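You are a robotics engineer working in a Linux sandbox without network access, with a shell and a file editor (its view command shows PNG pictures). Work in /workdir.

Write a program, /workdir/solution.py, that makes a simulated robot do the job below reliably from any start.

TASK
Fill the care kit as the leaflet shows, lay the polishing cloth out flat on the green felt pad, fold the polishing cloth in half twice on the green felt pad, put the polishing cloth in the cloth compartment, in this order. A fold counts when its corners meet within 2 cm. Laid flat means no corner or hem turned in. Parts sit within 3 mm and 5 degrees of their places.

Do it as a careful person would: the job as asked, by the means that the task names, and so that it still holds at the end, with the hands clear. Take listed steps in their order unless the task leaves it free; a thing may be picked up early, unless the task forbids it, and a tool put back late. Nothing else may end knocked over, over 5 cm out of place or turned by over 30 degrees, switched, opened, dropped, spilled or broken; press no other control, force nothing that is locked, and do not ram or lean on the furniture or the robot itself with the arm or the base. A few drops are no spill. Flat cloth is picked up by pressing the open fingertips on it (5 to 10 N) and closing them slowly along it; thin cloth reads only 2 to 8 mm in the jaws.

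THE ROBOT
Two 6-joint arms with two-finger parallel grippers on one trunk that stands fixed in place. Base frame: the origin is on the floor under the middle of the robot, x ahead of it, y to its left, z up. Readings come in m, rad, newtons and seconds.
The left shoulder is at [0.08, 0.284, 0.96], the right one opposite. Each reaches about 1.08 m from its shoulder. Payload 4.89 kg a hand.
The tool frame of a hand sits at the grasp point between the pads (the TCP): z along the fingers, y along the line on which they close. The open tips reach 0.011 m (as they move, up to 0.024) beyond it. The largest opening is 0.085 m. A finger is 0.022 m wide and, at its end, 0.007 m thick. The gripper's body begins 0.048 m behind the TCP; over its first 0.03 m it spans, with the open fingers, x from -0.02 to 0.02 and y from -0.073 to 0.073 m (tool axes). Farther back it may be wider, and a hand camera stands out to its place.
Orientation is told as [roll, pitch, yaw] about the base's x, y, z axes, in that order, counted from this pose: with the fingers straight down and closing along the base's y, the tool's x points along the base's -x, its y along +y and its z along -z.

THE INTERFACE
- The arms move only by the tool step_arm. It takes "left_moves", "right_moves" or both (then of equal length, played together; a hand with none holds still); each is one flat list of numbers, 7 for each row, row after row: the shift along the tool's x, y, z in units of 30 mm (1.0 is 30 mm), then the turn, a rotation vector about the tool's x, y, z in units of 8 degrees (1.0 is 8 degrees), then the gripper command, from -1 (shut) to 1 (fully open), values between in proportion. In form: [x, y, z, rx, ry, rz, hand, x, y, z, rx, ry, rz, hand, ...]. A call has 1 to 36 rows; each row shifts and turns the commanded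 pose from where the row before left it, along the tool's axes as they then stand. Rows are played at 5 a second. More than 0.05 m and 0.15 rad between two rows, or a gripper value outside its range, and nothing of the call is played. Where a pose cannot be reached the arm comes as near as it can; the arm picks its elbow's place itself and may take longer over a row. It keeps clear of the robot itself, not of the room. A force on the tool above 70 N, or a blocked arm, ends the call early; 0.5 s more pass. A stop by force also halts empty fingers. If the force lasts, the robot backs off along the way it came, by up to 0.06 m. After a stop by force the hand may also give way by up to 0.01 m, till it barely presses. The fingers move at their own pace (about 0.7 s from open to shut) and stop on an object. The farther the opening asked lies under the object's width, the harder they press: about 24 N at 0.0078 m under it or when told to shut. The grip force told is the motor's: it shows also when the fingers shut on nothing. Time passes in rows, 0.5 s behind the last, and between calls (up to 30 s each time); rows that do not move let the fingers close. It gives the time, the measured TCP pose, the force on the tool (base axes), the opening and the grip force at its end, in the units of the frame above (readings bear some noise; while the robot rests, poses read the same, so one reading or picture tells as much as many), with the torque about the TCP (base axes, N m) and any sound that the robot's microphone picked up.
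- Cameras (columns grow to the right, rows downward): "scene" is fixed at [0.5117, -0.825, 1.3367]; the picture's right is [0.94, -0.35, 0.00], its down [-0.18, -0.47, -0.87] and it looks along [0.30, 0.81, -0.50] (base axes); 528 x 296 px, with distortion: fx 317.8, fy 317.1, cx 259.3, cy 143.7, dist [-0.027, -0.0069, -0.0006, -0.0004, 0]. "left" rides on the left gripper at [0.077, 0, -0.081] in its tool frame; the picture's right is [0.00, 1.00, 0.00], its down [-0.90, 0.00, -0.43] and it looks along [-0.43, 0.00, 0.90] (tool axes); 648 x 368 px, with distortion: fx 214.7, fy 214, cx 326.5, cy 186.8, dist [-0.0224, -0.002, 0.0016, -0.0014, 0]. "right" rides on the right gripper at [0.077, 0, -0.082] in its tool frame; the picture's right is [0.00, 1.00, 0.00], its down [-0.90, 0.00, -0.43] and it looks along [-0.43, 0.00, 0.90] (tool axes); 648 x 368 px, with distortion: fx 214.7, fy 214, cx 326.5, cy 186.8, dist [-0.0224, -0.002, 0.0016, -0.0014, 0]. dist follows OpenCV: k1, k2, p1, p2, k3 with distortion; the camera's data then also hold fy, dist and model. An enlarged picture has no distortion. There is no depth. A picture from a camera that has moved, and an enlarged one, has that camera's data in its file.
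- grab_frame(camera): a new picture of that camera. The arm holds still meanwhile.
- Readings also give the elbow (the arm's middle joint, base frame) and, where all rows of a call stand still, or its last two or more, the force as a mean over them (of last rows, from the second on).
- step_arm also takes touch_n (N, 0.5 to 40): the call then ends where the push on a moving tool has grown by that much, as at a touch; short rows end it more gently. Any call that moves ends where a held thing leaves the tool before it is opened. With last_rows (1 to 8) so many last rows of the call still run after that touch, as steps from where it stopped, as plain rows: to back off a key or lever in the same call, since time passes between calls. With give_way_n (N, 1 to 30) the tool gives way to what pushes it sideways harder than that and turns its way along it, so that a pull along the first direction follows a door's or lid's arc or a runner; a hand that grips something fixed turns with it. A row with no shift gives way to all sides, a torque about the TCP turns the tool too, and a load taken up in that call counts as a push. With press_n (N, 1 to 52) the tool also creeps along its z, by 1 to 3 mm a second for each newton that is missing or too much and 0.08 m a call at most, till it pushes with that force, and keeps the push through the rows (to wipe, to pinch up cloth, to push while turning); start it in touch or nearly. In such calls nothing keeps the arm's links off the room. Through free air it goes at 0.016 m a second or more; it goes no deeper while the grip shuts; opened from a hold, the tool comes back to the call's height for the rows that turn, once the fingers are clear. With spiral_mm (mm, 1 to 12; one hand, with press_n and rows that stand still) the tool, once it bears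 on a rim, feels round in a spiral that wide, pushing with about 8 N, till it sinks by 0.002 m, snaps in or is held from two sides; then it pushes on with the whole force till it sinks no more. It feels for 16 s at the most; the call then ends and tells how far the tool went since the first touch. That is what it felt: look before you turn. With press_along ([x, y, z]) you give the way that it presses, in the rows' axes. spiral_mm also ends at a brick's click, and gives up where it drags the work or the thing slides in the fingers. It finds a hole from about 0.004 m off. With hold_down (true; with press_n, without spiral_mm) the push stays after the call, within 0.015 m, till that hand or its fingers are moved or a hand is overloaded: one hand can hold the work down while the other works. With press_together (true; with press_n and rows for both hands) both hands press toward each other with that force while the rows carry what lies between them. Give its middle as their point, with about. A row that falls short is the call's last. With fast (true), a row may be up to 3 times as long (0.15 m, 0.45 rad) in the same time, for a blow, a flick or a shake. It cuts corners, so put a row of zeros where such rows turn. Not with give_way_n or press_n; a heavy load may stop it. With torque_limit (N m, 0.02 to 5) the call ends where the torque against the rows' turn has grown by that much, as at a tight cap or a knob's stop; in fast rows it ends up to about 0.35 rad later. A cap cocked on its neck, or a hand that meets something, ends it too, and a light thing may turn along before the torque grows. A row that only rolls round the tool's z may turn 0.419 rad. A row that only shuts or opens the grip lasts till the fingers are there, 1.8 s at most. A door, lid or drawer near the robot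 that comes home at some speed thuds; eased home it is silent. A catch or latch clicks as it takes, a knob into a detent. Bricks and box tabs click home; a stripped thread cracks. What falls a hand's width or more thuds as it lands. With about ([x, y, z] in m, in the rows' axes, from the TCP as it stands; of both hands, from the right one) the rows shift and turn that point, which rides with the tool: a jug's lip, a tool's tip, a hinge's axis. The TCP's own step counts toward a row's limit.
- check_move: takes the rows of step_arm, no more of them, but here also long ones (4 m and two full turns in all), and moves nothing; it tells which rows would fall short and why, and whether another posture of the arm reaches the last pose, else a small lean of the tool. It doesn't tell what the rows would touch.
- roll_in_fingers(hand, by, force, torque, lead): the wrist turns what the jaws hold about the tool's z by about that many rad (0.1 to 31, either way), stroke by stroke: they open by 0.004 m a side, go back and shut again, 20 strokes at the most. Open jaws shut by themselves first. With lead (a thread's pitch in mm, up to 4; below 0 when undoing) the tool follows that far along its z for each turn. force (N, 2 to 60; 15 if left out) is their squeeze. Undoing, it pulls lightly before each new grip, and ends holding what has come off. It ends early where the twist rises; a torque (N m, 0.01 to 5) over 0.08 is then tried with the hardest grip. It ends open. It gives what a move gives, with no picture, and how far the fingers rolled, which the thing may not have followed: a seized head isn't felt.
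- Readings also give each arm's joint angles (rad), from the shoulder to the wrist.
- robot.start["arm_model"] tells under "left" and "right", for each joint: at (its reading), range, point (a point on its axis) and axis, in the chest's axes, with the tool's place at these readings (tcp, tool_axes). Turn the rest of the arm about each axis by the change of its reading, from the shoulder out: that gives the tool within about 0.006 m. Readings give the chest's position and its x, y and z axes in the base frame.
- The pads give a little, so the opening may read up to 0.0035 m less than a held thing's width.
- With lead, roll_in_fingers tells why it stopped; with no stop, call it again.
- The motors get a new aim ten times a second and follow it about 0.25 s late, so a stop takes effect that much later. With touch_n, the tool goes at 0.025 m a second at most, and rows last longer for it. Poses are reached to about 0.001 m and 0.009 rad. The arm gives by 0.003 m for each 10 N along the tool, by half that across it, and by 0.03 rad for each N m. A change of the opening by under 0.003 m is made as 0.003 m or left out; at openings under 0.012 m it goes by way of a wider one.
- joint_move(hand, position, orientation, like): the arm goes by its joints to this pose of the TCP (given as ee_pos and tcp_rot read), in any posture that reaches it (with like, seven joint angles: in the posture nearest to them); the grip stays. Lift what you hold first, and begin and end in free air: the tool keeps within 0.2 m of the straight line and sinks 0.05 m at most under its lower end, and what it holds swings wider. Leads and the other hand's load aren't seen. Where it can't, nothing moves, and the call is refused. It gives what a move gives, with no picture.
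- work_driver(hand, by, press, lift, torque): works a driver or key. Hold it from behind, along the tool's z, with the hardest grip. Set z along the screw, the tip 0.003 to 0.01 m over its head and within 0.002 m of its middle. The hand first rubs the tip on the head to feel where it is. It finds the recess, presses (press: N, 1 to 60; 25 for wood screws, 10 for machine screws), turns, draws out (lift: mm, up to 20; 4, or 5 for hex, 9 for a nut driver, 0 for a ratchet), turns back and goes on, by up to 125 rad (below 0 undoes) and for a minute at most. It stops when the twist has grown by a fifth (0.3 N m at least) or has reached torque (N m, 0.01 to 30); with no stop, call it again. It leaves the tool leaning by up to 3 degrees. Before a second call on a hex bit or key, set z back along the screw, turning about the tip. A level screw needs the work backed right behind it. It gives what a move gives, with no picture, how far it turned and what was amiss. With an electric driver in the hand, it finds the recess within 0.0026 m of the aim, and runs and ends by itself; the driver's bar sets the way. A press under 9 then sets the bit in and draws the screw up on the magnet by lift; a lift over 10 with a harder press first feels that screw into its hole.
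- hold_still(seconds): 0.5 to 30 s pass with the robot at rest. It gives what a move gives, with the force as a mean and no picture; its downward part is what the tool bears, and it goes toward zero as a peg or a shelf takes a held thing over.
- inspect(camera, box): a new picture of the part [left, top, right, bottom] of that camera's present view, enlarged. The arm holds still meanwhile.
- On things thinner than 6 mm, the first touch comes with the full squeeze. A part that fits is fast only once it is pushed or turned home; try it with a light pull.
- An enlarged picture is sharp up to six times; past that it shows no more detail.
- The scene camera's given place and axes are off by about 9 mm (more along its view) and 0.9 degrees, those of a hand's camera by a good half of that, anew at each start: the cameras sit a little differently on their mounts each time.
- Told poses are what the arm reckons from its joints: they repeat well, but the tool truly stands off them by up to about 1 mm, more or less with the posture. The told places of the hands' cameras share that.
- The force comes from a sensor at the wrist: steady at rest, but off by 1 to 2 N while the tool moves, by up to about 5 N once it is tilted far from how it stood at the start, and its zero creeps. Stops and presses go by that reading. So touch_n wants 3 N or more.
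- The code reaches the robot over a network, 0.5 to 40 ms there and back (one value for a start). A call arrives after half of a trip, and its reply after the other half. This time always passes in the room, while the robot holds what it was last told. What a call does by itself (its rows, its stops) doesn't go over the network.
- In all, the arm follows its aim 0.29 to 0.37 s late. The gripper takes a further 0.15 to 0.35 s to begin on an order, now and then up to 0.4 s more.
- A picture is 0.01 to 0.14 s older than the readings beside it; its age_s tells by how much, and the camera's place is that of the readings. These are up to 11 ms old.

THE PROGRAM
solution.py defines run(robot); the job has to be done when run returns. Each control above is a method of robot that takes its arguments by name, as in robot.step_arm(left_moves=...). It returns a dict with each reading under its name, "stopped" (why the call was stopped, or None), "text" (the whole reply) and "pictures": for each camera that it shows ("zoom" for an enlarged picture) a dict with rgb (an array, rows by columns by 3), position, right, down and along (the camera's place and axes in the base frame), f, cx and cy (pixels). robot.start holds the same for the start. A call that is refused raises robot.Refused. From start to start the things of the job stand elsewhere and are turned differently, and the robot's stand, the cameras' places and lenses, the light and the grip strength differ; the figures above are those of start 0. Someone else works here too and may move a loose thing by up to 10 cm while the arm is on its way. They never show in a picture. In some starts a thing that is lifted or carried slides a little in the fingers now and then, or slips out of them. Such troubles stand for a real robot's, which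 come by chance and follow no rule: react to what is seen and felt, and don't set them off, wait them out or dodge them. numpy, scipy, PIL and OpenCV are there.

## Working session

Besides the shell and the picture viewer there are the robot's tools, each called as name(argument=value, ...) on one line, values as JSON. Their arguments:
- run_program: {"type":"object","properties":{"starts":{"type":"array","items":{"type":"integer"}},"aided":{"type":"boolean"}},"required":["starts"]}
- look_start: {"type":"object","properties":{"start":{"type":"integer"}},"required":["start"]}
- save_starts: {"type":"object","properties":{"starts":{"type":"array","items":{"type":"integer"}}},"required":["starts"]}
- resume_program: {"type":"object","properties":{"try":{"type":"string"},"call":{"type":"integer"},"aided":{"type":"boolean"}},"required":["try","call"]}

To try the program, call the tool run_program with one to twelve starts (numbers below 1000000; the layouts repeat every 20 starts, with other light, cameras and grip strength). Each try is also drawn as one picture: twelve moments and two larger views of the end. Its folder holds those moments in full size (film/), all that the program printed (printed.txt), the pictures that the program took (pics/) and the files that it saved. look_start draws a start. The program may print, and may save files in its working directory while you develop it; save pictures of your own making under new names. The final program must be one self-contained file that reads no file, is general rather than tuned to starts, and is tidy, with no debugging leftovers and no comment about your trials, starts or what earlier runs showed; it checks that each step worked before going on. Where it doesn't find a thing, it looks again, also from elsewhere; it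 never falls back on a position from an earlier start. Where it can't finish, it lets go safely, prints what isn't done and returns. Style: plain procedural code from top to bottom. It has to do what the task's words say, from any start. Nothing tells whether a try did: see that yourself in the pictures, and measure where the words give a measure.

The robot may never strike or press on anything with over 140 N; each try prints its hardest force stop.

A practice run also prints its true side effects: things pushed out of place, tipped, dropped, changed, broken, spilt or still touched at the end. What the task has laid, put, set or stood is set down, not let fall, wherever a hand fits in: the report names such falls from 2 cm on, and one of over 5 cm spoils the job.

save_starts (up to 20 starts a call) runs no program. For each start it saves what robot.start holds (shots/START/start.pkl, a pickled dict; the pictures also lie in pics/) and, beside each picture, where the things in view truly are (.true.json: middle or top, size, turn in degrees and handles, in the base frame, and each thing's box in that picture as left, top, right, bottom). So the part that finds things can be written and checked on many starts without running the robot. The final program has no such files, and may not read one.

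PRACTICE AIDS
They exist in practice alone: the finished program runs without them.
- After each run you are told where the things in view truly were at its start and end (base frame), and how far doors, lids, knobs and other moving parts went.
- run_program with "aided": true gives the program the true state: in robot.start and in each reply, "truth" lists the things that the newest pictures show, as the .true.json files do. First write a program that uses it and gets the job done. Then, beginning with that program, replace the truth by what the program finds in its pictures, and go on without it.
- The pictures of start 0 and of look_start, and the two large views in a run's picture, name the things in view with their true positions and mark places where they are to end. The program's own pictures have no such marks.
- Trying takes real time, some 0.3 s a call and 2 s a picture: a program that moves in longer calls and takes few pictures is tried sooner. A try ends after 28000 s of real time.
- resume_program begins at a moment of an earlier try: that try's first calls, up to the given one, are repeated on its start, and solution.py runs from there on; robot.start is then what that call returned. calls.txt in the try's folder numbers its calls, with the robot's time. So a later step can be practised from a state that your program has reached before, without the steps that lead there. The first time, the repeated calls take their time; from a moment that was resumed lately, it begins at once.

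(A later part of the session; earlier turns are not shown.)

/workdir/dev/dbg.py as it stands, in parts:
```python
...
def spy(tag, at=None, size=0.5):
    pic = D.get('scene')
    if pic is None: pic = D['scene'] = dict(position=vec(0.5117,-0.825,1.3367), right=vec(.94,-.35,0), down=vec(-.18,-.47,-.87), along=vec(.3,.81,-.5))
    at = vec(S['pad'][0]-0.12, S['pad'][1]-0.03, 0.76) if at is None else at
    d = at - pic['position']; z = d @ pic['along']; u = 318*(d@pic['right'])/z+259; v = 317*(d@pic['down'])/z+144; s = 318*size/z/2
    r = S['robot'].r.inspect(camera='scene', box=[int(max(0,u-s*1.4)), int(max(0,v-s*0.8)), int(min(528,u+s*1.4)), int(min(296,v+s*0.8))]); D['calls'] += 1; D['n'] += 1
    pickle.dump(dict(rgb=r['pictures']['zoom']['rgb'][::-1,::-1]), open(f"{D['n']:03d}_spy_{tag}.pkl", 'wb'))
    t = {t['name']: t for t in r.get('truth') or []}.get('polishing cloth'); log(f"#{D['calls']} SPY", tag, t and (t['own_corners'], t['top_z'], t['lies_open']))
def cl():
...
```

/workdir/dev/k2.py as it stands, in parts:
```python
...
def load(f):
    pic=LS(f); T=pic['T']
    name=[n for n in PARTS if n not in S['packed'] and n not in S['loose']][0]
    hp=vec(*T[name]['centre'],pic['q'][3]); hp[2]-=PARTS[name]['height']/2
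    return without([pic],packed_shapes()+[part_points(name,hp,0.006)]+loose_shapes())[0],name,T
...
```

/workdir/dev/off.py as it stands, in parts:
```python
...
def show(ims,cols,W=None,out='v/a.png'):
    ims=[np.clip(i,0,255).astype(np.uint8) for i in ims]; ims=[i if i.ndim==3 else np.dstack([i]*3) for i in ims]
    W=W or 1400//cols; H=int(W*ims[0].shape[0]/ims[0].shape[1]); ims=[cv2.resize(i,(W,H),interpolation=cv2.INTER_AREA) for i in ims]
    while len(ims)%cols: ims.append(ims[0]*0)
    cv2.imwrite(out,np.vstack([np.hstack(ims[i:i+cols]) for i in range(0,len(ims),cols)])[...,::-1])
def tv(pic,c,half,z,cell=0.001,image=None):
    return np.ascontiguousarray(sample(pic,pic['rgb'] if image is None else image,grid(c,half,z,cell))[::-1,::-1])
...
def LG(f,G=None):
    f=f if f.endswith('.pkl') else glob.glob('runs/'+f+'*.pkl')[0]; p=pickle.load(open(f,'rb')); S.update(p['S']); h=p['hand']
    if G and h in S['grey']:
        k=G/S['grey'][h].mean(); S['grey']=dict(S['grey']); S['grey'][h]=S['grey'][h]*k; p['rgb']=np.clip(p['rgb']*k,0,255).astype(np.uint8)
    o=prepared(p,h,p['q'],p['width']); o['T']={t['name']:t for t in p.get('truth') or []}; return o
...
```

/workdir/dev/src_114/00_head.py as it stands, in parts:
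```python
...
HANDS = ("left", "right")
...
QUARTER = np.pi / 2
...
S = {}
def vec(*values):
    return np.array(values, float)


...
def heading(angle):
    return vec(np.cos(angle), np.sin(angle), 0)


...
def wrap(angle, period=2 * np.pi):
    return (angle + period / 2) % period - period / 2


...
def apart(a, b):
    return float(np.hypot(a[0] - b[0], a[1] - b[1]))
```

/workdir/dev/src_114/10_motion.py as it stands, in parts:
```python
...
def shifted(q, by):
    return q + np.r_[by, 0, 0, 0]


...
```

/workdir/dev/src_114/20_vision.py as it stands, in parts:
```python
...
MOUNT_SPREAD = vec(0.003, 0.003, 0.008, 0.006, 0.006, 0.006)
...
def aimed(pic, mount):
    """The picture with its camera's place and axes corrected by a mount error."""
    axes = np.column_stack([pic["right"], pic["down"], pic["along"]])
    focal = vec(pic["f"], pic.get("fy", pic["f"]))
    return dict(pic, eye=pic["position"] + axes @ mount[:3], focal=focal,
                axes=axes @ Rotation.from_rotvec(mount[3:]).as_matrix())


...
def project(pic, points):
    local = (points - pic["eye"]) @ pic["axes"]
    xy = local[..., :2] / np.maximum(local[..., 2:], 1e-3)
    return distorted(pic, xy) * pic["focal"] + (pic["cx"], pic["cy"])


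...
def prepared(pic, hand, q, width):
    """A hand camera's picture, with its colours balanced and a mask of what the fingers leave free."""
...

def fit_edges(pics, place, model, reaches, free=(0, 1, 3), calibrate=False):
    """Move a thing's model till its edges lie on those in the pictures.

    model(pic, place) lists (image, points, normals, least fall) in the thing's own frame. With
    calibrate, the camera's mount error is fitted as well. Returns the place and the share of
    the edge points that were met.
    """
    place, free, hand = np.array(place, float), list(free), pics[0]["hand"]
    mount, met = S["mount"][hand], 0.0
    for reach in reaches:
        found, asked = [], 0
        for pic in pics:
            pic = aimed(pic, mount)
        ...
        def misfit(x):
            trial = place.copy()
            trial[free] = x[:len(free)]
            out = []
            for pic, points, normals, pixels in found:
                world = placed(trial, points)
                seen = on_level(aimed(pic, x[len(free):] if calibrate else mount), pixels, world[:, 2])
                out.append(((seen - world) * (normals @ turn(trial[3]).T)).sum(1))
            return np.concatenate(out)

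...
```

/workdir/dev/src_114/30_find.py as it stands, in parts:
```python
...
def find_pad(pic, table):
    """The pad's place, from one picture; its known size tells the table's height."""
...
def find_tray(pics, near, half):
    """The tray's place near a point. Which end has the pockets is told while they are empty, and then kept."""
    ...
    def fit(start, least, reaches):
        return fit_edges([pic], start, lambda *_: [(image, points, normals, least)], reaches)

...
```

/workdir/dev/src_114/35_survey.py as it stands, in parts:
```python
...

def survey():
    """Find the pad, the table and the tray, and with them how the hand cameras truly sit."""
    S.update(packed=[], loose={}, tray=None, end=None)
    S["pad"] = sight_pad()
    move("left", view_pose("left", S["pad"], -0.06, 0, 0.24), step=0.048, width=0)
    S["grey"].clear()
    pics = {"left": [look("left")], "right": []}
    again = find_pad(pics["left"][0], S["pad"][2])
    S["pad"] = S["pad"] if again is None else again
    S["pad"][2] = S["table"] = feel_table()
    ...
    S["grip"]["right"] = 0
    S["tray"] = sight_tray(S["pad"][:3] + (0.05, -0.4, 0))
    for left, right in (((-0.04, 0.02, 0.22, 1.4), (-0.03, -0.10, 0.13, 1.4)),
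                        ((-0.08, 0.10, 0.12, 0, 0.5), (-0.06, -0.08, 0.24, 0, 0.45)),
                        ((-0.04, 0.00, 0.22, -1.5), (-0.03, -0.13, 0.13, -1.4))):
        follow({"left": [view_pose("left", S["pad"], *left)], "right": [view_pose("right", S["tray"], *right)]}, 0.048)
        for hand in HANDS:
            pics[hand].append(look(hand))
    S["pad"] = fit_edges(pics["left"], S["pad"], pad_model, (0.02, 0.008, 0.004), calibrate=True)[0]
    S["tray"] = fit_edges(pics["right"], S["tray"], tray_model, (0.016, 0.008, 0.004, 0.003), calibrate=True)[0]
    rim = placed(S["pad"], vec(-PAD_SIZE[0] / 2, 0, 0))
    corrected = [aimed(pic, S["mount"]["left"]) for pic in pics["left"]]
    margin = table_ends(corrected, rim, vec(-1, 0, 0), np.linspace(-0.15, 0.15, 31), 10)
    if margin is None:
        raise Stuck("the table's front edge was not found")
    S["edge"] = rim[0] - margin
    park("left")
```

View /workdir/v/a.png

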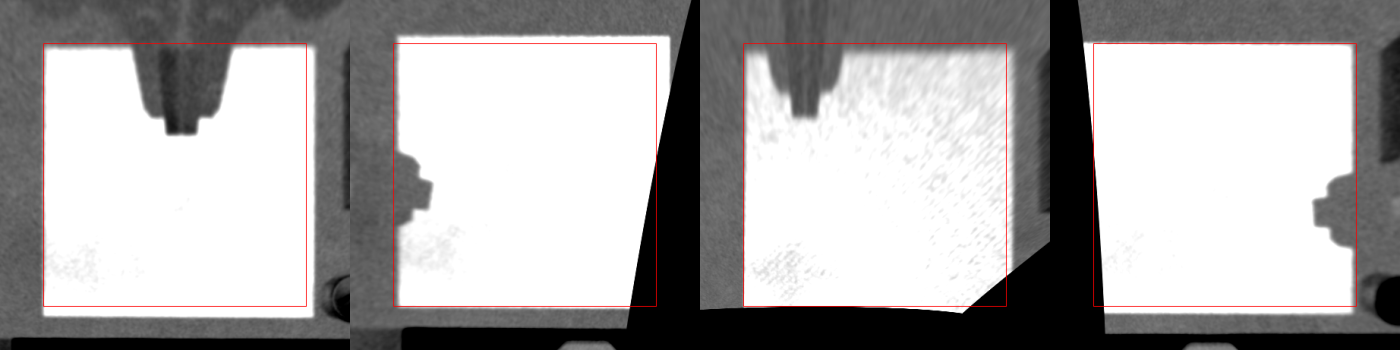

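```bash
cd /workdir; sed -n '/^def tray_model/,/^def find_pad/p;/^def find_tray/,/^def /p' src/30_find.py | head -90; cat > dev/cal.py <<'E'
exec(open('dev/off.py').read())
from multiprocessing import Pool
PADR=eval(sys.argv[1]); TRAYR=eval(sys.argv[2]); K=float(sys.argv[3])
def job(a):
    d,seed=a; rng=np.random.default_rng(seed)
    st=pickle.load(open(d+'/survey.state','rb'))
    fs=[f for f in sorted(glob.glob(d+'/00*.pkl')) if 'survey' in f or 'sight_tray' in f]
    raw=[dict(pickle.load(open(f,'rb')),f_=f) for f in fs]
    S.update(raw[-1]['S']); S['mount']={h:np.zeros(6) for h in HANDS}
    err={h:rng.normal(size=6)*MOUNT_SPREAD*K for h in HANDS}
    for p in raw:
        t=aimed(p,st['mount'][p['hand']]); e=err[p['hand']]
        ax=t['axes']@Rotation.from_rotvec(-e[3:]).as_matrix(); p.update(position=t['eye']-ax@e[:3],right=ax[:,0],down=ax[:,1],along=ax[:,2])
    P=[prepared(p,p['hand'],p['q'],p['width']) for p in raw]
    left=[p for p in P if p['hand']=='left']; first=[p for p in P if 'sight_tray' in p['f_']][-1]; right=[p for p in P if p['hand']=='right' and 'survey' in p['f_']]
    pad=find_pad(left[0],0.74); pad[2]=S['table']
    tray=find_tray([first],st['tray'][:3],0.25)
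    if tray is None: return d,seed,99,99,0,0
    pad,m1=fit_edges(left,pad,pad_model,PADR,calibrate=True)
    tray,m2=(TRAYR(right,tray) if callable(TRAYR) else fit_edges(right,tray,tray_model,TRAYR,calibrate=True))
    return d,seed,apart(pad,st['pad'])*1000,apart(tray,st['tray'])*1000,m1,m2
ds=[d for d in sorted(glob.glob('runs/122_*')+glob.glob('runs/117_*')) if '350' not in d]
R=Pool(int(os.cpu_count())).map(job,[(d,i*100+k) for i,d in enumerate(ds) for k in range(4)])
A=np.array([r[2:] for r in R]); print('n',len(R),'pad bad',(A[:,0]>2).sum(),'tray bad',(A[:,1]>1.5).sum(),'median',np.median(A,0),'min met of good',A[A[:,0]<2,2].min(),A[A[:,1]<1.5,3].min())
for r in R:
    if r[2]>2 or r[3]>1.5: print(r[0][5:],r[1],np.round(r[2:],2))
E
nproc; time OMP_NUM_THREADS=1 python3 dev/cal.py '(0.02,0.008,0.004)' '(0.016,0.008,0.004,0.003)' 1.5
```

```text
def tray_model(pic, place):
    """The tray's outline where it is plain to see, the inner edges of its rims and its empty pockets."""
    wood = mix(pic, 0, 0, 1.1)
    points, normals = block_outline(pic, place, TRAY_SIZE)
    toward = (pic["eye"] - place[:3]) @ turn(place[3]) - points
    side_face = TRAY_SIZE[2] * (toward * normals).sum(1) / toward[:, 2]
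    plain = (side_face < 0.0005) | (side_face > 0.012)
    edges = [(wood, points[plain], normals[plain], 0.3)]
    edges += [(-wood, *rectangle_edges(centre, size, TRAY_SIZE[2]), 0.15) for centre, size in TRAY_BAYS]
    for name, centre in POCKETS.items():
        if name not in S["packed"]:
            edges.append((-wood, *outline(np.add(PARTS[name]["size"], PLAY), TRAY_PLATE, centre), 0.09))
    return edges


def find_pad(pic, table):
def find_tray(pics, near, half):
    """The tray's place near a point. Which end has the pockets is told while they are empty, and then kept."""
    cell, z = 0.003, S["table"] + TRAY_SIZE[2]
    plan = plan_view(pics, "pine", near, half + 0.22, [z], cell, unseen=0.4)
    allowed = np.abs(grid((0, 0), half + 0.22, 0, cell)).max(-1) < half
    score, spot, yaw = best_match(plan, near, cell, TRAY_SIZE[:2], np.radians(range(-45, 46, 3)), 0.02, allowed)
    yaws = [yaw, yaw + np.pi] if S["tray"] is None else [S["tray"][3] + wrap(yaw - S["tray"][3], np.pi)]
    fits = [fit_edges(pics, vec(*spot, S["table"], yaw), tray_model, (0.016, 0.008, 0.004, 0.003)) for yaw in yaws]
    place, met = max(fits, key=lambda fit: fit[1])
    return place if score > 0.15 and met > (0.3 if S["tray"] is None else 0.5) else None


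def part_rings(name, rings=None, margin=0.0):
2
n 88 pad bad 30 tray bad 30 median [0.1551 0.5531 0.8922 0.9785] min met of good 0.7740492170022372 0.9559505409582689
117_start342 0 [99 99  0  0]
117_start343 102 [99 99  0  0]
117_start343 103 [99 99  0  0]
117_start344 200 [99 99  0  0]
117_start345 302 [99 99  0  0]
117_start345 303 [99 99  0  0]
117_start346 400 [99 99  0  0]
117_start346 402 [99 99  0  0]
117_start347 500 [99 99  0  0]
117_start347 502 [99 99  0  0]
117_start347 503 [99 99  0  0]
117_start348 602 [99 99  0  0]
117_start348 603 [99 99  0  0]
117_start351 800 [99 99  0  0]
117_start351 802 [99 99  0  0]
117_start352 902 [99 99  0  0]
117_start352 903 [99 99  0  0]
122_start351 1100 [22.09  0.19  0.55  0.99]
122_start351 1103 [99 99  0  0]
122_start352 1201 [99 99  0  0]
122_start352 1203 [0.12 9.94 0.88 0.59]
122_start355 1401 [99 99  0  0]
122_start356 1503 [99 99  0  0]
122_start357 1601 [99 99  0  0]
122_start357 1602 [99 99  0  0]
122_start358 1702 [99 99  0  0]
122_start360 1902 [22.08  9.46  0.5   0.53]
122_start360 1903 [99 99  0  0]
122_start361 2001 [99 99  0  0]
122_start362 2100 [99 99  0  0]
122_start362 2103 [99 99  0  0]
real	0m53.495s
user	1m41.851s
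sys	0m2.677s
```

```bash
cd /workdir; python3 - <<'E'
p='src/35_survey.py'; s=open(p).read()
s=s.replace('''def survey():
''','''def calibrate(pics, place, model, reaches):
    """Fit a thing's place and the camera's mount error together, from new first guesses till the edges are met."""
    hand, fits = pics[0]["hand"], []
    for shift in [np.zeros(3)] + [0.014 * heading(k * QUARTER / 2) for k in range(8)]:
        S["mount"][hand] = np.zeros(6)
        fits.append((*fit_edges(pics, shifted(place, shift) if len(place) > 4 else place + (*shift, 0), model, reaches, mount_too=True), S["mount"][hand]))
        if fits[-1][1] > 0.75:
            break
    place, _, S["mount"][hand] = max(fits, key=lambda fit: fit[1])
    return place


def survey():
''').replace('shifted(place, shift) if len(place) > 4 else place + (*shift, 0)','place + (*shift, 0)')
s=s.replace('''    S["pad"] = fit_edges(pics["left"], S["pad"], pad_model, (0.02, 0.008, 0.004), calibrate=True)[0]
    S["tray"] = fit_edges(pics["right"], S["tray"], tray_model, (0.016, 0.008, 0.004, 0.003), calibrate=True)[0]
''','''    S["pad"] = calibrate(pics["left"], S["pad"], pad_model, (0.035, 0.016, 0.008, 0.004))
    S["tray"] = calibrate(pics["right"], S["tray"], tray_model, (0.016, 0.008, 0.004, 0.003))
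''')
open(p,'w').write(s)
p='src/20_vision.py'; s=open(p).read()
s=s.replace('calibrate=False','mount_too=False').replace('if calibrate else','if mount_too else').replace('    calibrate, the camera','    mount_too, the camera')
open(p,'w').write(s)
p='dev/cal.py'; s=open(p).read()
s=s.replace("    tray=find_tray([first]","    S['tray']=None\n    tray=find_tray([first]")
s=s.replace("pad,m1=fit_edges(left,pad,pad_model,PADR,calibrate=True)","pad=calibrate(left,pad,pad_model,PADR); m1=fit_edges(left,pad,pad_model,(0.004,))[1]")
s=s.replace("tray,m2=(TRAYR(right,tray) if callable(TRAYR) else fit_edges(right,tray,tray_model,TRAYR,calibrate=True))","tray=calibrate(right,tray,tray_model,TRAYR); m2=fit_edges(right,tray,tray_model,(0.003,))[1]; m2-=abs(wrap(tray[3]-st['tray'][3]))>1")
open(p,'w').write(s)
E
grep -n "calibrate" src/*.py | cut -c1-120; time OMP_NUM_THREADS=1 python3 dev/cal.py '(0.035,0.016,0.008,0.004)' '(0.016,0.008,0.004,0.003)' 1.5
```

```text
src/35_survey.py:104:def calibrate(pics, place, model, reaches):
src/35_survey.py:135:    S["pad"] = calibrate(pics["left"], S["pad"], pad_model, (0.035, 0.016, 0.008, 0.004))
src/35_survey.py:136:    S["tray"] = calibrate(pics["right"], S["tray"], tray_model, (0.016, 0.008, 0.004, 0.003))
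n 88 pad bad 4 tray bad 5 median [0.1009 0.3302 0.9168 0.9815] min met of good 0.7874720357941835 -0.3978201634877384
117_start343 102 [0.08 1.56 0.93 0.96]
117_start347 502 [99 99  0  0]
117_start348 602 [99 99  0  0]
117_start352 902 [99 99  0  0]
122_start357 1601 [99 99  0  0]
real	1m13.128s
user	2m21.110s
sys	0m2.762s
```

```bash
cd /workdir; python3 - <<'E'
p='src/30_find.py'; s=open(p).read()
old=s[s.index('    yaws = [yaw, yaw + np.pi] if S["tray"] is None'):s.index('def part_rings')]
new='''    first = S["tray"] is None
    yaws = [yaw, yaw + np.pi] if first else [S["tray"][3] + wrap(yaw - S["tray"][3], np.pi)]
    fits = [fit_edges(pics, vec(*spot, S["table"], yaw), tray_model, (0.016, 0.008, 0.004, 0.003),
                      (0, 1, 2, 3) if first else (0, 1, 3)) for yaw in yaws]
    place, met = max(fits, key=lambda fit: fit[1])
    place[2] = S["table"]
    return place if score > 0.15 and met > (0.3 if first else 0.5) else None


'''
open(p,'w').write(s.replace(old,new))
E
time OMP_NUM_THREADS=1 python3 dev/cal.py '(0.035,0.016,0.008,0.004)' '(0.016,0.008,0.004,0.003)' 1.8; sed -i 's/calibrate=True/mount_too=True/' dev/sv.py
```

```text
multiprocessing.pool.RemoteTraceback: 
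"""
Traceback (most recent call last):
  File "/workdir/dev/cal.py", line 16, in job
    pad=find_pad(left[0],0.74); pad[2]=S['table']
                                ~~~^^^
TypeError: 'NoneType' object does not support item assignment
"""

The above exception was the direct cause of the following exception:

Traceback (most recent call last):
  File "/workdir/dev/cal.py", line 24, in <module>
    R=Pool(int(os.cpu_count())).map(job,[(d,i*100+k) for i,d in enumerate(ds) for k in range(4)])
TypeError: 'NoneType' object does not support item assignment

real	1m9.407s
user	2m10.915s
sys	0m2.239s
```

```bash
cd /workdir; sed -i "s/pad=find_pad(left\[0\],0.74); /pad=find_pad(left[0],0.74); pad=st['pad']+(0.02,0.01,0,0) if pad is None else pad; /" dev/cal.py; time OMP_NUM_THREADS=1 python3 dev/cal.py '(0.035,0.016,0.008,0.004)' '(0.016,0.008,0.004,0.003)' 1.8; cat dev/r_cloth.py | head -30
```

```text
n 88 pad bad 2 tray bad 3 median [0.1135 0.3948 0.9135 0.9825] min met of good 0.7685393258426966 -0.3808180535966149
117_start343 102 [0.11 1.91 0.94 0.95]
117_start353 1002 [99 99  0  0]
122_start358 1702 [0.08 7.   0.93 0.36]
122_start359 1803 [18.36  0.57  0.6   0.98]
def cloth_job(c):
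    for aside in (0, -0.003, 0.003):
        if pinch_middles(c, aside): break
        print('pinch failed'); watch_pad(); c = smoothed_corners()
    print('fold1', fold_once())
    s, c, along = sight_folded(0.26, 0.44, 0.002); keep('strip'); print(short(), is_neat(s, along, 0.3, 0.175))
    if not fold_again(c, along): return print('fold2 failed')
    p, c, along = sight_folded(0.22, 0.36, 0.005); keep('packet'); print(short(), is_neat(p, along, 0.175, 0.175)); park('left')
    if not grasp_side(p, along): return print('side failed')
    draw_into_compartment(); look_down('right', placed(S['tray'], COMPARTMENT), 0.2, 0.3); print(short(), r3(np.mean(raw(seen('polishing cloth')), 0) - 1000 * placed(S['tray'], COMPARTMENT), 0))
def run(robot):
    begin(Spy(robot)); survey()
    c = spread_cloth(); order(); keep('flat'); print(cl()[1:], gaps(seen('polishing cloth')))
    if c is not None: cloth_job(c)
    print([l.strip() for l in open('log.txt') if l.startswith(('   pinched', '   lack', '   neat', '   hem', '   bite', '   side'))])
    print(S['now']['t'], round(time.time() - D['t0']))
real	1m20.793s
user	2m33.124s
sys	0m2.683s
```

```bash
cd /workdir; cat > /tmp/a.py <<'E'
exec(open('dev/off.py').read())
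ims=[];ims2=[]
for r in ['108_start322','103_start130','117_start349','103_start312','108_start339','117_start345','108_start321','117_start352','117_start344','108_start333']:
    fs=sorted(glob.glob(f'runs/{r}/*.pkl')); k=[i for i,f in enumerate(fs) if 'far_hem' in f][0]
    p=LG(fs[k]); tip=p['q'][:3]; u,v=project(p,tip-(0,0,0.004)); s=p['f']*0.3
    im=cv2.getRectSubPix(p['rgb'],(int(2*s),int(2*s)),(float(u),float(v-0.3*s)))[::-1,::-1].copy(); im=cv2.resize(im,(300,300)); cv2.putText(im,r[-3:],(5,20),0,0.7,(255,0,255),2); ims.append(im)
    f=[f for f in fs[k:] if 'look_down' in f][0]; p=LG(f); c=np.array(p['T']['polishing cloth']['own_corners']); 
    c3=c[1]; im=tv(p,vec(c3[0]-0.06,c3[1]-0.07,0),0.095,0.745,0.0006); ims2.append(cv2.resize(im,(300,300)))
show(ims[:5]+ims2[:5]+ims[5:]+ims2[5:],5,300)
E
python3 /tmp/a.py
```

```text
(no output)
```

View /workdir/v/a.png

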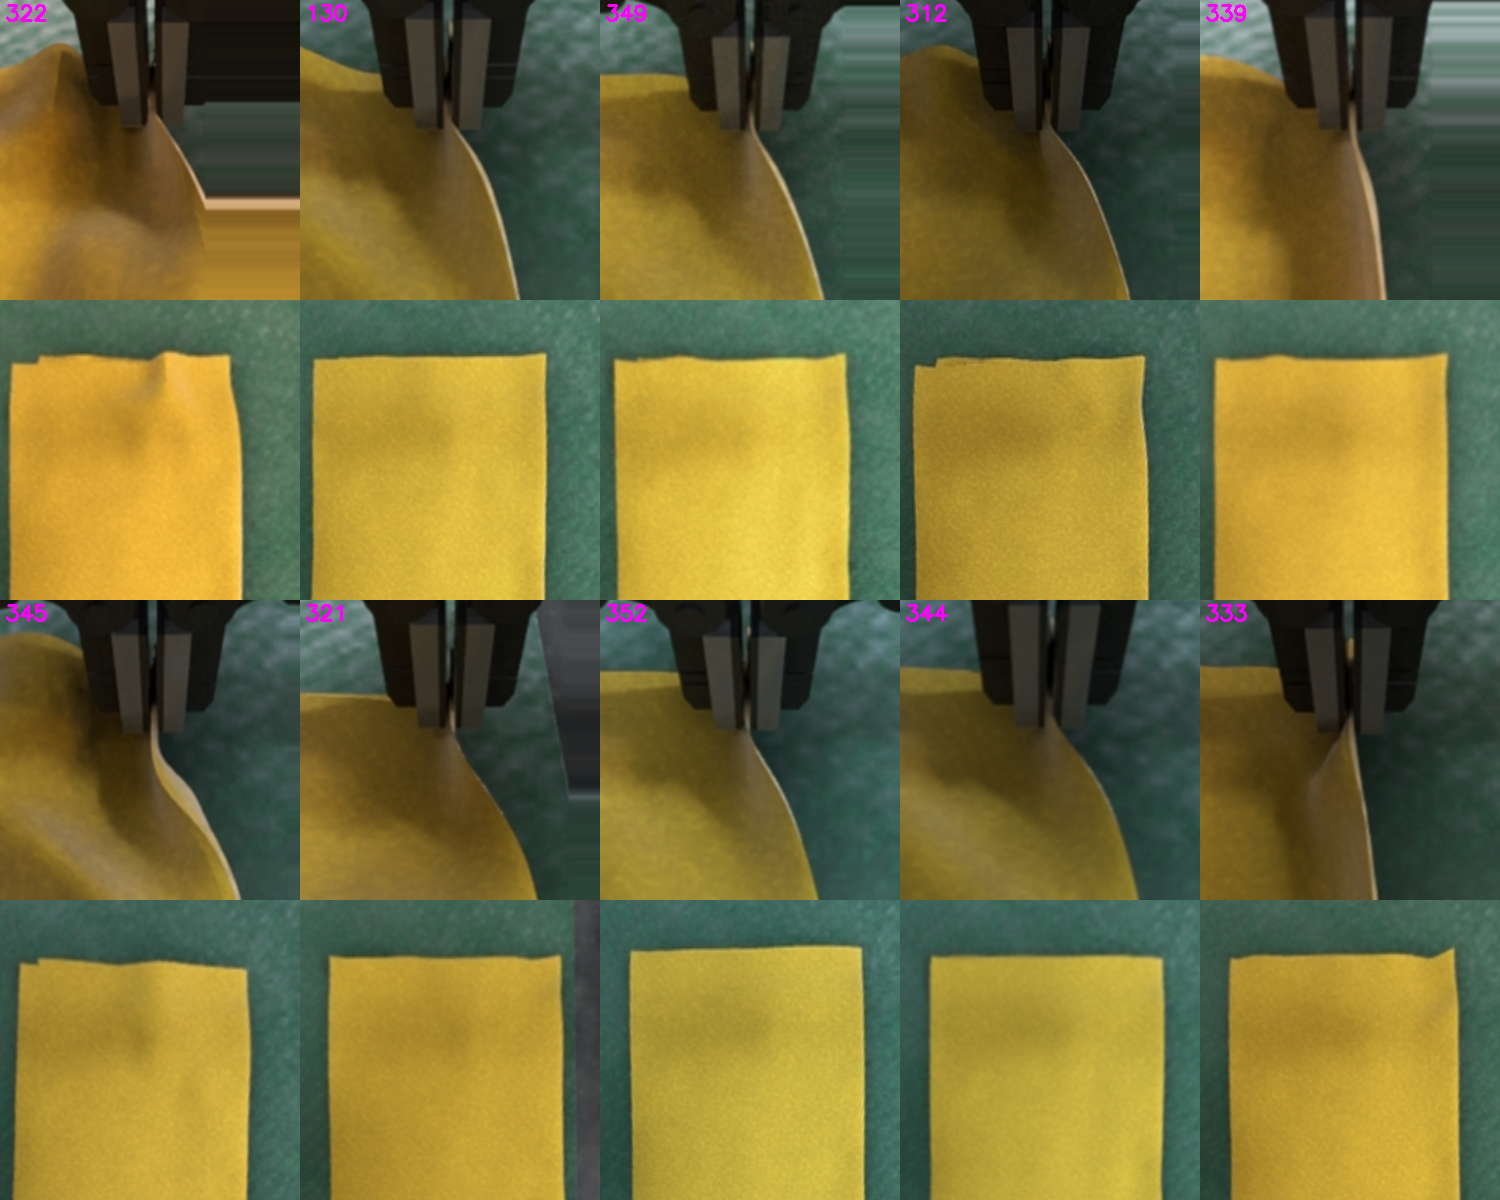

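```bash
cd /workdir; ls; wc -l src/*.py; cat src/00_head.py src/10_motion.py
```

```text
__pycache__
dev
mk.sh
mont.py
pics
runs
shots
solution.py
src
stack.py
start0
tab.py
v
   47 src/00_head.py
  160 src/10_motion.py
  292 src/20_vision.py
  314 src/30_find.py
  145 src/35_survey.py
  340 src/40_kit.py
  225 src/50_spread.py
  331 src/60_fold.py
   34 src/70_run.py
 1888 total
"""Fill the care kit, lay the polishing cloth flat, fold it twice and put it in its compartment."""
import cv2
import numpy as np
from scipy import ndimage
from scipy.spatial import ConvexHull
from scipy.spatial.transform import Rotation

HANDS = ("left", "right")
UP = np.array([0.0, 0.0, 1.0])
QUARTER = np.pi / 2

# What the robot knows at the moment: last readings, grip commands, camera corrections, things found.
S = {}


def vec(*values):
    return np.array(values, float)


def unit(v):
    return v / (np.linalg.norm(v) + 1e-12)


def heading(angle):
    return vec(np.cos(angle), np.sin(angle), 0)


def bearing(v):
    return float(np.arctan2(v[1], v[0]))


def wrap(angle, period=2 * np.pi):
    return (angle + period / 2) % period - period / 2


def turn(angle):
    return Rotation.from_rotvec([0, 0, angle]).as_matrix()


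def at_height(p, z):
    return vec(p[0], p[1], z)


def apart(a, b):
    return float(np.hypot(a[0] - b[0], a[1] - b[1]))


# ---------------------------------------------------------------- moving the arms
#
# A pose is [x, y, z, yaw, lean x, lean y]: the place of the shut fingertips, the turn of the hand
# about its fingers, and the way in which the fingers are tipped from straight down (rad).

FINGERS_DOWN = np.diag([-1.0, 1.0, -1.0])
TIP = 0.023
WIDEST = 0.085
LONGEST_STRETCH = 0.80


def pose(tip, yaw=0.0, lean=(0.0, 0.0)):
    return vec(tip[0], tip[1], tip[2], yaw, lean[0], lean[1])


def shifted(q, by):
    return q + np.r_[by, 0, 0, 0]


def tool_axes(q):
    return Rotation.from_rotvec([q[5], -q[4], 0]).as_matrix() @ turn(q[3]) @ FINGERS_DOWN


def at_level(q, z):
    return shifted(q, (z - q[2]) * UP)


def advanced(q, by):
    return shifted(q, by * tool_axes(q)[:, 2])


def tip_shortfall(width):
    """How far open fingertips stay behind the place of shut ones."""
    return 0.013 * (width / WIDEST) ** 2.7


def finger_boxes(width):
    """One finger and its half of the gripper's body, as boxes in the tool's axes, from the shut tip."""
    end, half = -tip_shortfall(width), width / 2
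    return [((-0.011, half, end - 0.012), (0.011, half + 0.008, end)),
            ((-0.011, half, end - 0.039), (0.011, half + 0.013, end - 0.012)),
            ((-0.014, half, end - 0.057), (0.014, half + 0.027, end - 0.036)),
            ((-0.020, 0.4 * half + 0.003, -0.087), (0.020, 0.5 * half + 0.053, end - 0.058)),
            ((-0.020, 0.0, -0.100), (0.020, 0.047, -0.071))]


def pose_of(tip, axes):
    lean = unit(axes[:2, 2]) * np.arccos(np.clip(-axes[2, 2], -1, 1))
    return pose(tip, bearing((tool_axes(pose(tip, 0, lean)) @ FINGERS_DOWN).T @ -axes[:, 0]), lean)


def here(hand):
    axes = Rotation.from_euler("xyz", S["now"][hand + "_tcp_rot"]).as_matrix() @ FINGERS_DOWN
    q = pose_of(vec(*S["now"][hand + "_ee_pos"]) + TIP * axes[:, 2], axes)
    outward = arm_plane(hand, q[:3] - 0.265 * axes[:, 2])
    q[3] = outward + wrap(q[3] - outward)
    return q


def opening(hand):
    return S["now"][hand + "_width"]


def arm_plane(hand, wrist):
    """Bearing of the plane in which the arm bends when its wrist is at this point."""
    out = wrist - S["base"][hand]
    side = 0.134 if hand == "left" else -0.134
    return bearing(out) + np.arcsin(np.clip(side / np.hypot(out[0], out[1]), -1, 1))


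def stretch(hand, q):
    """Distance that upper arm and forearm have to span for a pose."""
    along = tool_axes(q)[:, 2]
    wrist = q[:3] - 0.265 * along
    across = heading(arm_plane(hand, wrist) + QUARTER)
    span = wrist - 0.1 * unit(np.cross(along, across)) - S["base"][hand]
    return np.linalg.norm(span - across * (span @ across))


def reachable(hand, tip, yaw=0.0, lean=(0.0, 0.0)):
    """The pose, with the fingers tipped outward no more than the arm's reach demands."""
    outward = unit((tip - S["base"][hand])[:2])
    for extra in np.arange(0, 1.0, 0.02):
        q = pose(tip, yaw, np.add(lean, extra * outward))
        if stretch(hand, q) < LONGEST_STRETCH:
            break
    return q


def rows_between(a, b, count, width):
    rows = []
    points = [a + (b - a) * k / count for k in range(count + 1)]
    for p, q in zip(points, points[1:]):
        was, will = tool_axes(p), tool_axes(q)
        shift = was.T @ (q[:3] - TIP * will[:, 2] - p[:3] + TIP * was[:, 2])
        spin = Rotation.from_matrix(was.T @ will).as_rotvec()
        grip = np.clip(2 * width / WIDEST - 1, -1, 1)
        rows.append([float(v) for v in (*shift / 0.03, *spin / np.radians(8), grip)])
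    return rows


def follow(ways, step=0.04, widths=None, **options):
    """Play poses for one hand or, in step, for both. Returns whether the last ones were reached."""
    rows = {hand: [] for hand in ways}
    last = {hand: here(hand) for hand in ways}
    for k in range(len(next(iter(ways.values())))):
        count = 1
        for hand, way in ways.items():
            change = way[k] - last[hand]
            turning = abs(change[3]) + np.linalg.norm(change[4:])
            count = max(count, np.ceil(np.linalg.norm(change[:3]) / step), np.ceil(turning / 0.14))
        for hand, way in ways.items():
            if widths is not None:
                S["grip"][hand] = widths[k]
            rows[hand] += rows_between(last[hand], way[k], int(count), S["grip"][hand])
            last[hand] = way[k]
    for first in range(0, len(next(iter(rows.values()))), 36):
        moves = {hand + "_moves": sum(rows[hand][first:first + 36], []) for hand in ways}
        S["now"] = S["robot"].step_arm(**moves, **options)
        if S["now"]["stopped"] or "reach" in S["now"]["text"] or "would meet" in S["now"]["text"]:
            break
    return not S["now"]["stopped"] and all(
        np.linalg.norm(here(hand)[:3] - last[hand][:3]) < 0.012 for hand in ways)


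def move(hand, *way, step=0.04, width=None, **options):
    if width is not None:
        S["grip"][hand] = width
    return follow({hand: way}, step, **options)


def settle(hand, q):
    """Take out what the arm still lags behind a pose."""
    if np.linalg.norm(here(hand)[:3] - q[:3]) > 0.0014:
        move(hand, q)


def set_grip(hands, width):
    follow({hand: [here(hand)] * 2 for hand in hands}, widths=[width] * 2)


def touched():
    return "as was asked" in (S["now"]["stopped"] or "")


def begin(robot):
    start = robot.start
    chest = vec(*start["chest position"])
    S.clear()
    S.update(robot=robot, now=start, grey={}, mount={}, grip={}, base={}, camera={})
    for hand in HANDS:
        S["mount"][hand] = np.zeros(6)
        S["grip"][hand] = opening(hand)
        S["base"][hand] = chest + start["arm_model"][hand]["point"][0]
        q, pic = here(hand), start["pictures"][hand]
        view = np.column_stack([pic["right"], pic["down"], pic["along"]])
        lens = {key: pic[key] for key in ("f", "fy", "cx", "cy", "dist") if key in pic}
        S["camera"][hand] = (tool_axes(q).T @ (pic["position"] - q[:3]), tool_axes(q).T @ view, lens, pic["rgb"].shape)
```

```bash
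cd /workdir; cat src/50_spread.py
```

```text
# ---------------------------------------------------------------- laying the cloth out

SIDE = 0.294
CELL = 0.001
SNAG_FORCE = 6


def pad_top():
    return S["table"] + PAD_SIZE[2]


def cloth_points(pic, centre, half, z, in_tray=False, past_edge=-0.002):
    """The cloth as points a millimetre apart at the height z; none if it is not there."""
    pics = without([pic], packed_shapes() + ([] if in_tray else [tray_points(0.004)]))
    plan = plan_view(pics, "cloth on pine" if in_tray else "cloth", centre, half, [z], CELL)
    cells = grid(centre, half, z, CELL)
    labels, _ = ndimage.label(ndimage.binary_closing((plan > 0.5) & (cells[..., 0] > S["edge"] - past_edge)))
    sizes = np.bincount(labels.ravel())
    sizes[0] = 0
    return cells[(sizes > max(0.4 * sizes.max(), 0.003 / CELL ** 2))[labels]]


def area(points):
    return len(points) * CELL ** 2


def farthest(points, way):
    return points[(points @ way).argmax()]


def leftward(way):
    return np.cross(UP, way)


def corners_of(points):
    """The cloth's corners, anticlockwise from the far left one, and the width of the bluntest."""
    skew = wrap(np.radians(cv2.minAreaRect(points[:, :2].astype(np.float32) * 1000)[2]), QUARTER)
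    corners, blunt = [], 0.0
    for k in range(4):
        way = heading(skew + (k + 0.5) * QUARTER)
        corners.append(farthest(points, way))
        blunt = max(blunt, np.ptp(points[(points - corners[-1]) @ way > -0.005] @ leftward(way)))
    return np.array(corners), blunt


def sight_cloth():
    """The cloth, wherever it lies on the bench."""
    for x, y in ((-0.05, 0.28), (-0.05, 0.0), (0.0, 0.5)):
        move("left", view_pose("left", S["pad"], x, y, 0.27), step=0.048, width=0)
        points = cloth_points(look("left"), here("left")[:3], 0.5, S["table"] + 0.01)
        if len(points):
            return points
    raise Stuck("the cloth was not found")


def holds_cloth(hand):
    return 0.0007 < opening(hand) < 0.009


def clamped(hands, thickest):
    """Whether the jaws have shut on cloth no thicker than this. Where a stiff fold blocks them, they shut anew."""
    for _ in range(3):
        blocked = [hand for hand in hands if opening(hand) >= thickest]
        if blocked:
            set_grip(blocked, max(opening(hand) for hand in blocked) + 0.006)
            set_grip(blocked, 0)
    return all(0.0007 < opening(hand) < thickest for hand in hands)


def grasp_tip(heap):
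    """Take the raised corner of the heap by its faces, with the left hand."""
    outward, pitch = heading(np.radians(-139)), np.radians(38)
    near = farthest(heap, outward) - 0.04 * outward
    close = cloth_points(look_down("left", near, 0.14, 0.2), near, 0.12, S["table"] + 0.009)
    if not len(close):
        return False
    tip = farthest(close, outward)
    yaw = bearing(heap.mean(0) - tip) + 0.1
    spot = at_height(tip, S["table"] + 0.011 * np.sin(pitch) + 0.002) + 0.011 * heading(yaw)
    q = pose(spot, yaw, pitch * heading(yaw)[:2])
    back = shifted(q, -0.04 * heading(yaw) + 0.005 * UP)
    move("left", shifted(back, 0.06 * UP), back, width=0.028)
    move("left", q, step=0.01)
    set_grip(["left"], 0)
    return clamped(["left"], 0.009)


def corner_pose(spot, yaw, slant):
    """The left hand's pose with a corner in it; the slant lets the cloth's diagonal hang straight."""
    return reachable("left", spot, yaw, -slant * heading(yaw)[:2])


def hang_before_edge(y, yaw):
    """Lift the held cloth clear and let it down before the table's edge."""
    x, low, high, start = S["edge"], S["table"] + 0.025, S["table"] + 0.38, here("left")
    lifted = 0.9 * at_height(start, S["table"] + 0.13) + 0.1 * vec(x, y, high)
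    move("left", reachable("left", lifted, start[3], start[4:] / 2),
         pose(vec(x + 0.1, (start[1] + y) / 2, high), (start[3] + yaw) / 2),
         corner_pose(vec(x - 0.12, y, high), yaw, 0.8), corner_pose(vec(x - 0.12, y, low + 0.125), yaw, 0.8), step=0.035)
    move("left", corner_pose(vec(x - 0.035, y, low), yaw, 0.8), step=0.02)


def drag(way):
    """Draw the held cloth along a way. Where it catches on the table's edge, lift it free and go on."""
    for slope in (0.7, 1.0, 1.3, 1.5):
        move("left", *way, step=0.005, touch_n=SNAG_FORCE)
        q = here("left")
        if not touched() or apart(q, way[-1]) < 0.012:
            break
        span = max(q[0] - S["edge"], 0.03)
        freeing = [shifted(q, vec(span * np.cos(a) - span, 0, span * np.sin(a))) for a in (0.5 * slope, slope)]
        move("left", shifted(q, vec(-0.012, 0, 0.005)), *freeing, step=0.02)
        move("left", shifted(freeing[1], 0.02 * vec(np.cos(slope), 0, np.sin(slope))), step=0.005, touch_n=SNAG_FORCE)
        move("left", freeing[0], shifted(q, vec(-0.012, 0, 0)), step=0.02)
        way = [p for p in way if apart(p, way[-1]) < apart(q, way[-1])]
    return holds_cloth("left") and apart(here("left"), way[-1]) < 0.012


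def drawn_cloth():
    """The cloth that the left hand draws along, as points about that hand."""
    return cloth_points(look("right"), S["pad"][:3] + (0, 0.08, 0), 0.36, pad_top()) - here("left")[:3]


def draw_onto_pad(yaw):
    """Draw the held cloth over the table's edge, which opens it, and swing it round square onto the pad."""
    arc = [placed(S["pad"], vec(0.118, -0.118, PAD_SIZE[2] + 0.012))]
    for k in range(8):
        arc.insert(0, at_height(arc[0] - 0.036 * heading((k - 7.5) * np.pi / 32 - 0.87), S["table"] + 0.02))
    hang_before_edge(arc[0][1], yaw)
    straight = [corner_pose(vec(S["edge"] + 0.12, *arc[0][1:]), yaw, 0.8), corner_pose(arc[0], yaw, 0.5)]
    if not drag(straight):
        return False
    wings = drawn_cloth()[:, 1]
    if min(-wings.min(initial=0), wings.max(initial=0)) < 0.155:
        return False
    swing = [corner_pose(arc[k], yaw - k * np.pi / 32, 0.5 - 0.05 * k) for k in range(1, 9)]
    return drag(swing) and area(drawn_cloth()) > 0.6 * SIDE ** 2


def let_go(hands, width=0.03):
    set_grip(hands, width)
    follow({hand: [shifted(here(hand), 0.08 * UP - 0.015 * tool_axes(here(hand))[:, 2])] for hand in hands}, 0.03)


def lay_corner_down():
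    q, ahead = here("left"), heading(-QUARTER / 2)
    low = shifted(q, 0.008 * ahead + (pad_top() + 0.008 - q[2]) * UP)
    way = [low, shifted(low, 0.016 * ahead + 0.005 * UP), shifted(low, 0.03 * ahead + 0.006 * UP),
           shifted(low, 0.02 * ahead + 0.08 * UP)]
    follow({"left": [reachable("left", p[:3], p[3], p[4:]) for p in way]}, 0.008, widths=[0, 0.032, 0.032, 0.032])
    stroke(q[:3] - 0.014 * ahead, 0.015 * ahead)


def stroke(spot, shift):
    """Press the shut fingertips on the cloth and slide it along with them."""
    hand = "left" if spot[1] > S["pad"][1] or spot[0] > S["pad"][0] else "right"
    if hand == "right":
        move("left", pose(vec(S["edge"] + 0.1, S["pad"][1] + 0.2, S["table"] + 0.28)), step=0.048)
    q = reachable(hand, at_height(spot, pad_top()) + shift + 0.02 * UP)
    q = shifted(q, -shift - 0.02 * UP)
    move(hand, reachable(hand, q[:3] + 0.1 * UP), shifted(q, 0.015 * UP), width=0)
    move(hand, shifted(q, -0.008 * UP), step=0.004, touch_n=3)
    q = shifted(here(hand), -0.0015 * UP)
    move(hand, q, shifted(q, shift), step=0.006)
    move(hand, shifted(q, shift + 0.01 * UP), reachable(hand, q[:3] + shift + 0.1 * UP))
    if hand == "right":
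        watch_pad()


def squared(corners):
    """Where the corners of the smooth cloth belong. A diagonal that is taut already stays as it lies."""
    half = SIDE / np.sqrt(2)
    taut = [k for k in range(4) if apart(corners[k], corners[k - 2]) > 2 * half - 0.008] or list(range(4))
    middle = corners[taut].mean(0)
    out = unit(sum(turn(-k * QUARTER) @ (corners[k] - middle) for k in taut))
    return np.array([middle + half * turn(k * QUARTER) @ out for k in range(4)])


def on_pad(points, margin):
    return np.abs((points - S["pad"][:3]) @ turn(S["pad"][3]))[:, :2].max() < PAD_SIZE[0] / 2 + margin


def smoothed_corners():
    """Stroke the pleats out of the cloth. Returns its corners if it then lies flat on the pad, else None."""
    for strokes_left in (3, 2, 1, 0):
        points = cloth_points(look_down("left", S["pad"][:3], 0.3, 0.5), S["pad"][:3], 0.26, pad_top() + 0.001)
        if area(points) < 0.75 * SIDE ** 2:
            return None
        corners, blunt = corners_of(points)
        lacks = squared(corners) - corners
        slack = np.linalg.norm(lacks, axis=1)
        if slack.max() < (0.006 if strokes_left > 1 else 0.01):
            return corners if blunt < 0.022 and area(points) > 0.93 * SIDE ** 2 and on_pad(corners, 0.015) else None
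        for k in np.flatnonzero(slack > 0.005) if strokes_left else ():
            stroke(corners[k] + 0.03 * unit(points.mean(0) - corners[k]), lacks[k] + 0.002 * unit(lacks[k]))
    return None


def watch_pad():
    """Put the right hand where its camera sees the pad and the left arm has room."""
    move("right", pose(vec(S["edge"] + 0.02, S["pad"][1] - 0.22, S["table"] + 0.28), 0, (0, 0.35)), step=0.048, width=0)


def spread_cloth():
    """Lay the heap out flat on the pad. Returns the cloth's corners."""
    watch_pad()
    for _ in range(4):
        if grasp_tip(sight_cloth()):
            break
        let_go(["left"])
    else:
        raise Stuck("no corner of the cloth could be taken")
    for attempt in range(6):
        if draw_onto_pad(QUARTER if attempt % 2 else 0.2 - QUARTER):
            break
    else:
        raise Stuck("the cloth did not open")
    S["one layer"] = min(opening("left"), 0.0015)
    lay_corner_down()
    corners = smoothed_corners()
    if corners is None:
        raise Stuck("the cloth does not lie flat")
    return corners
```

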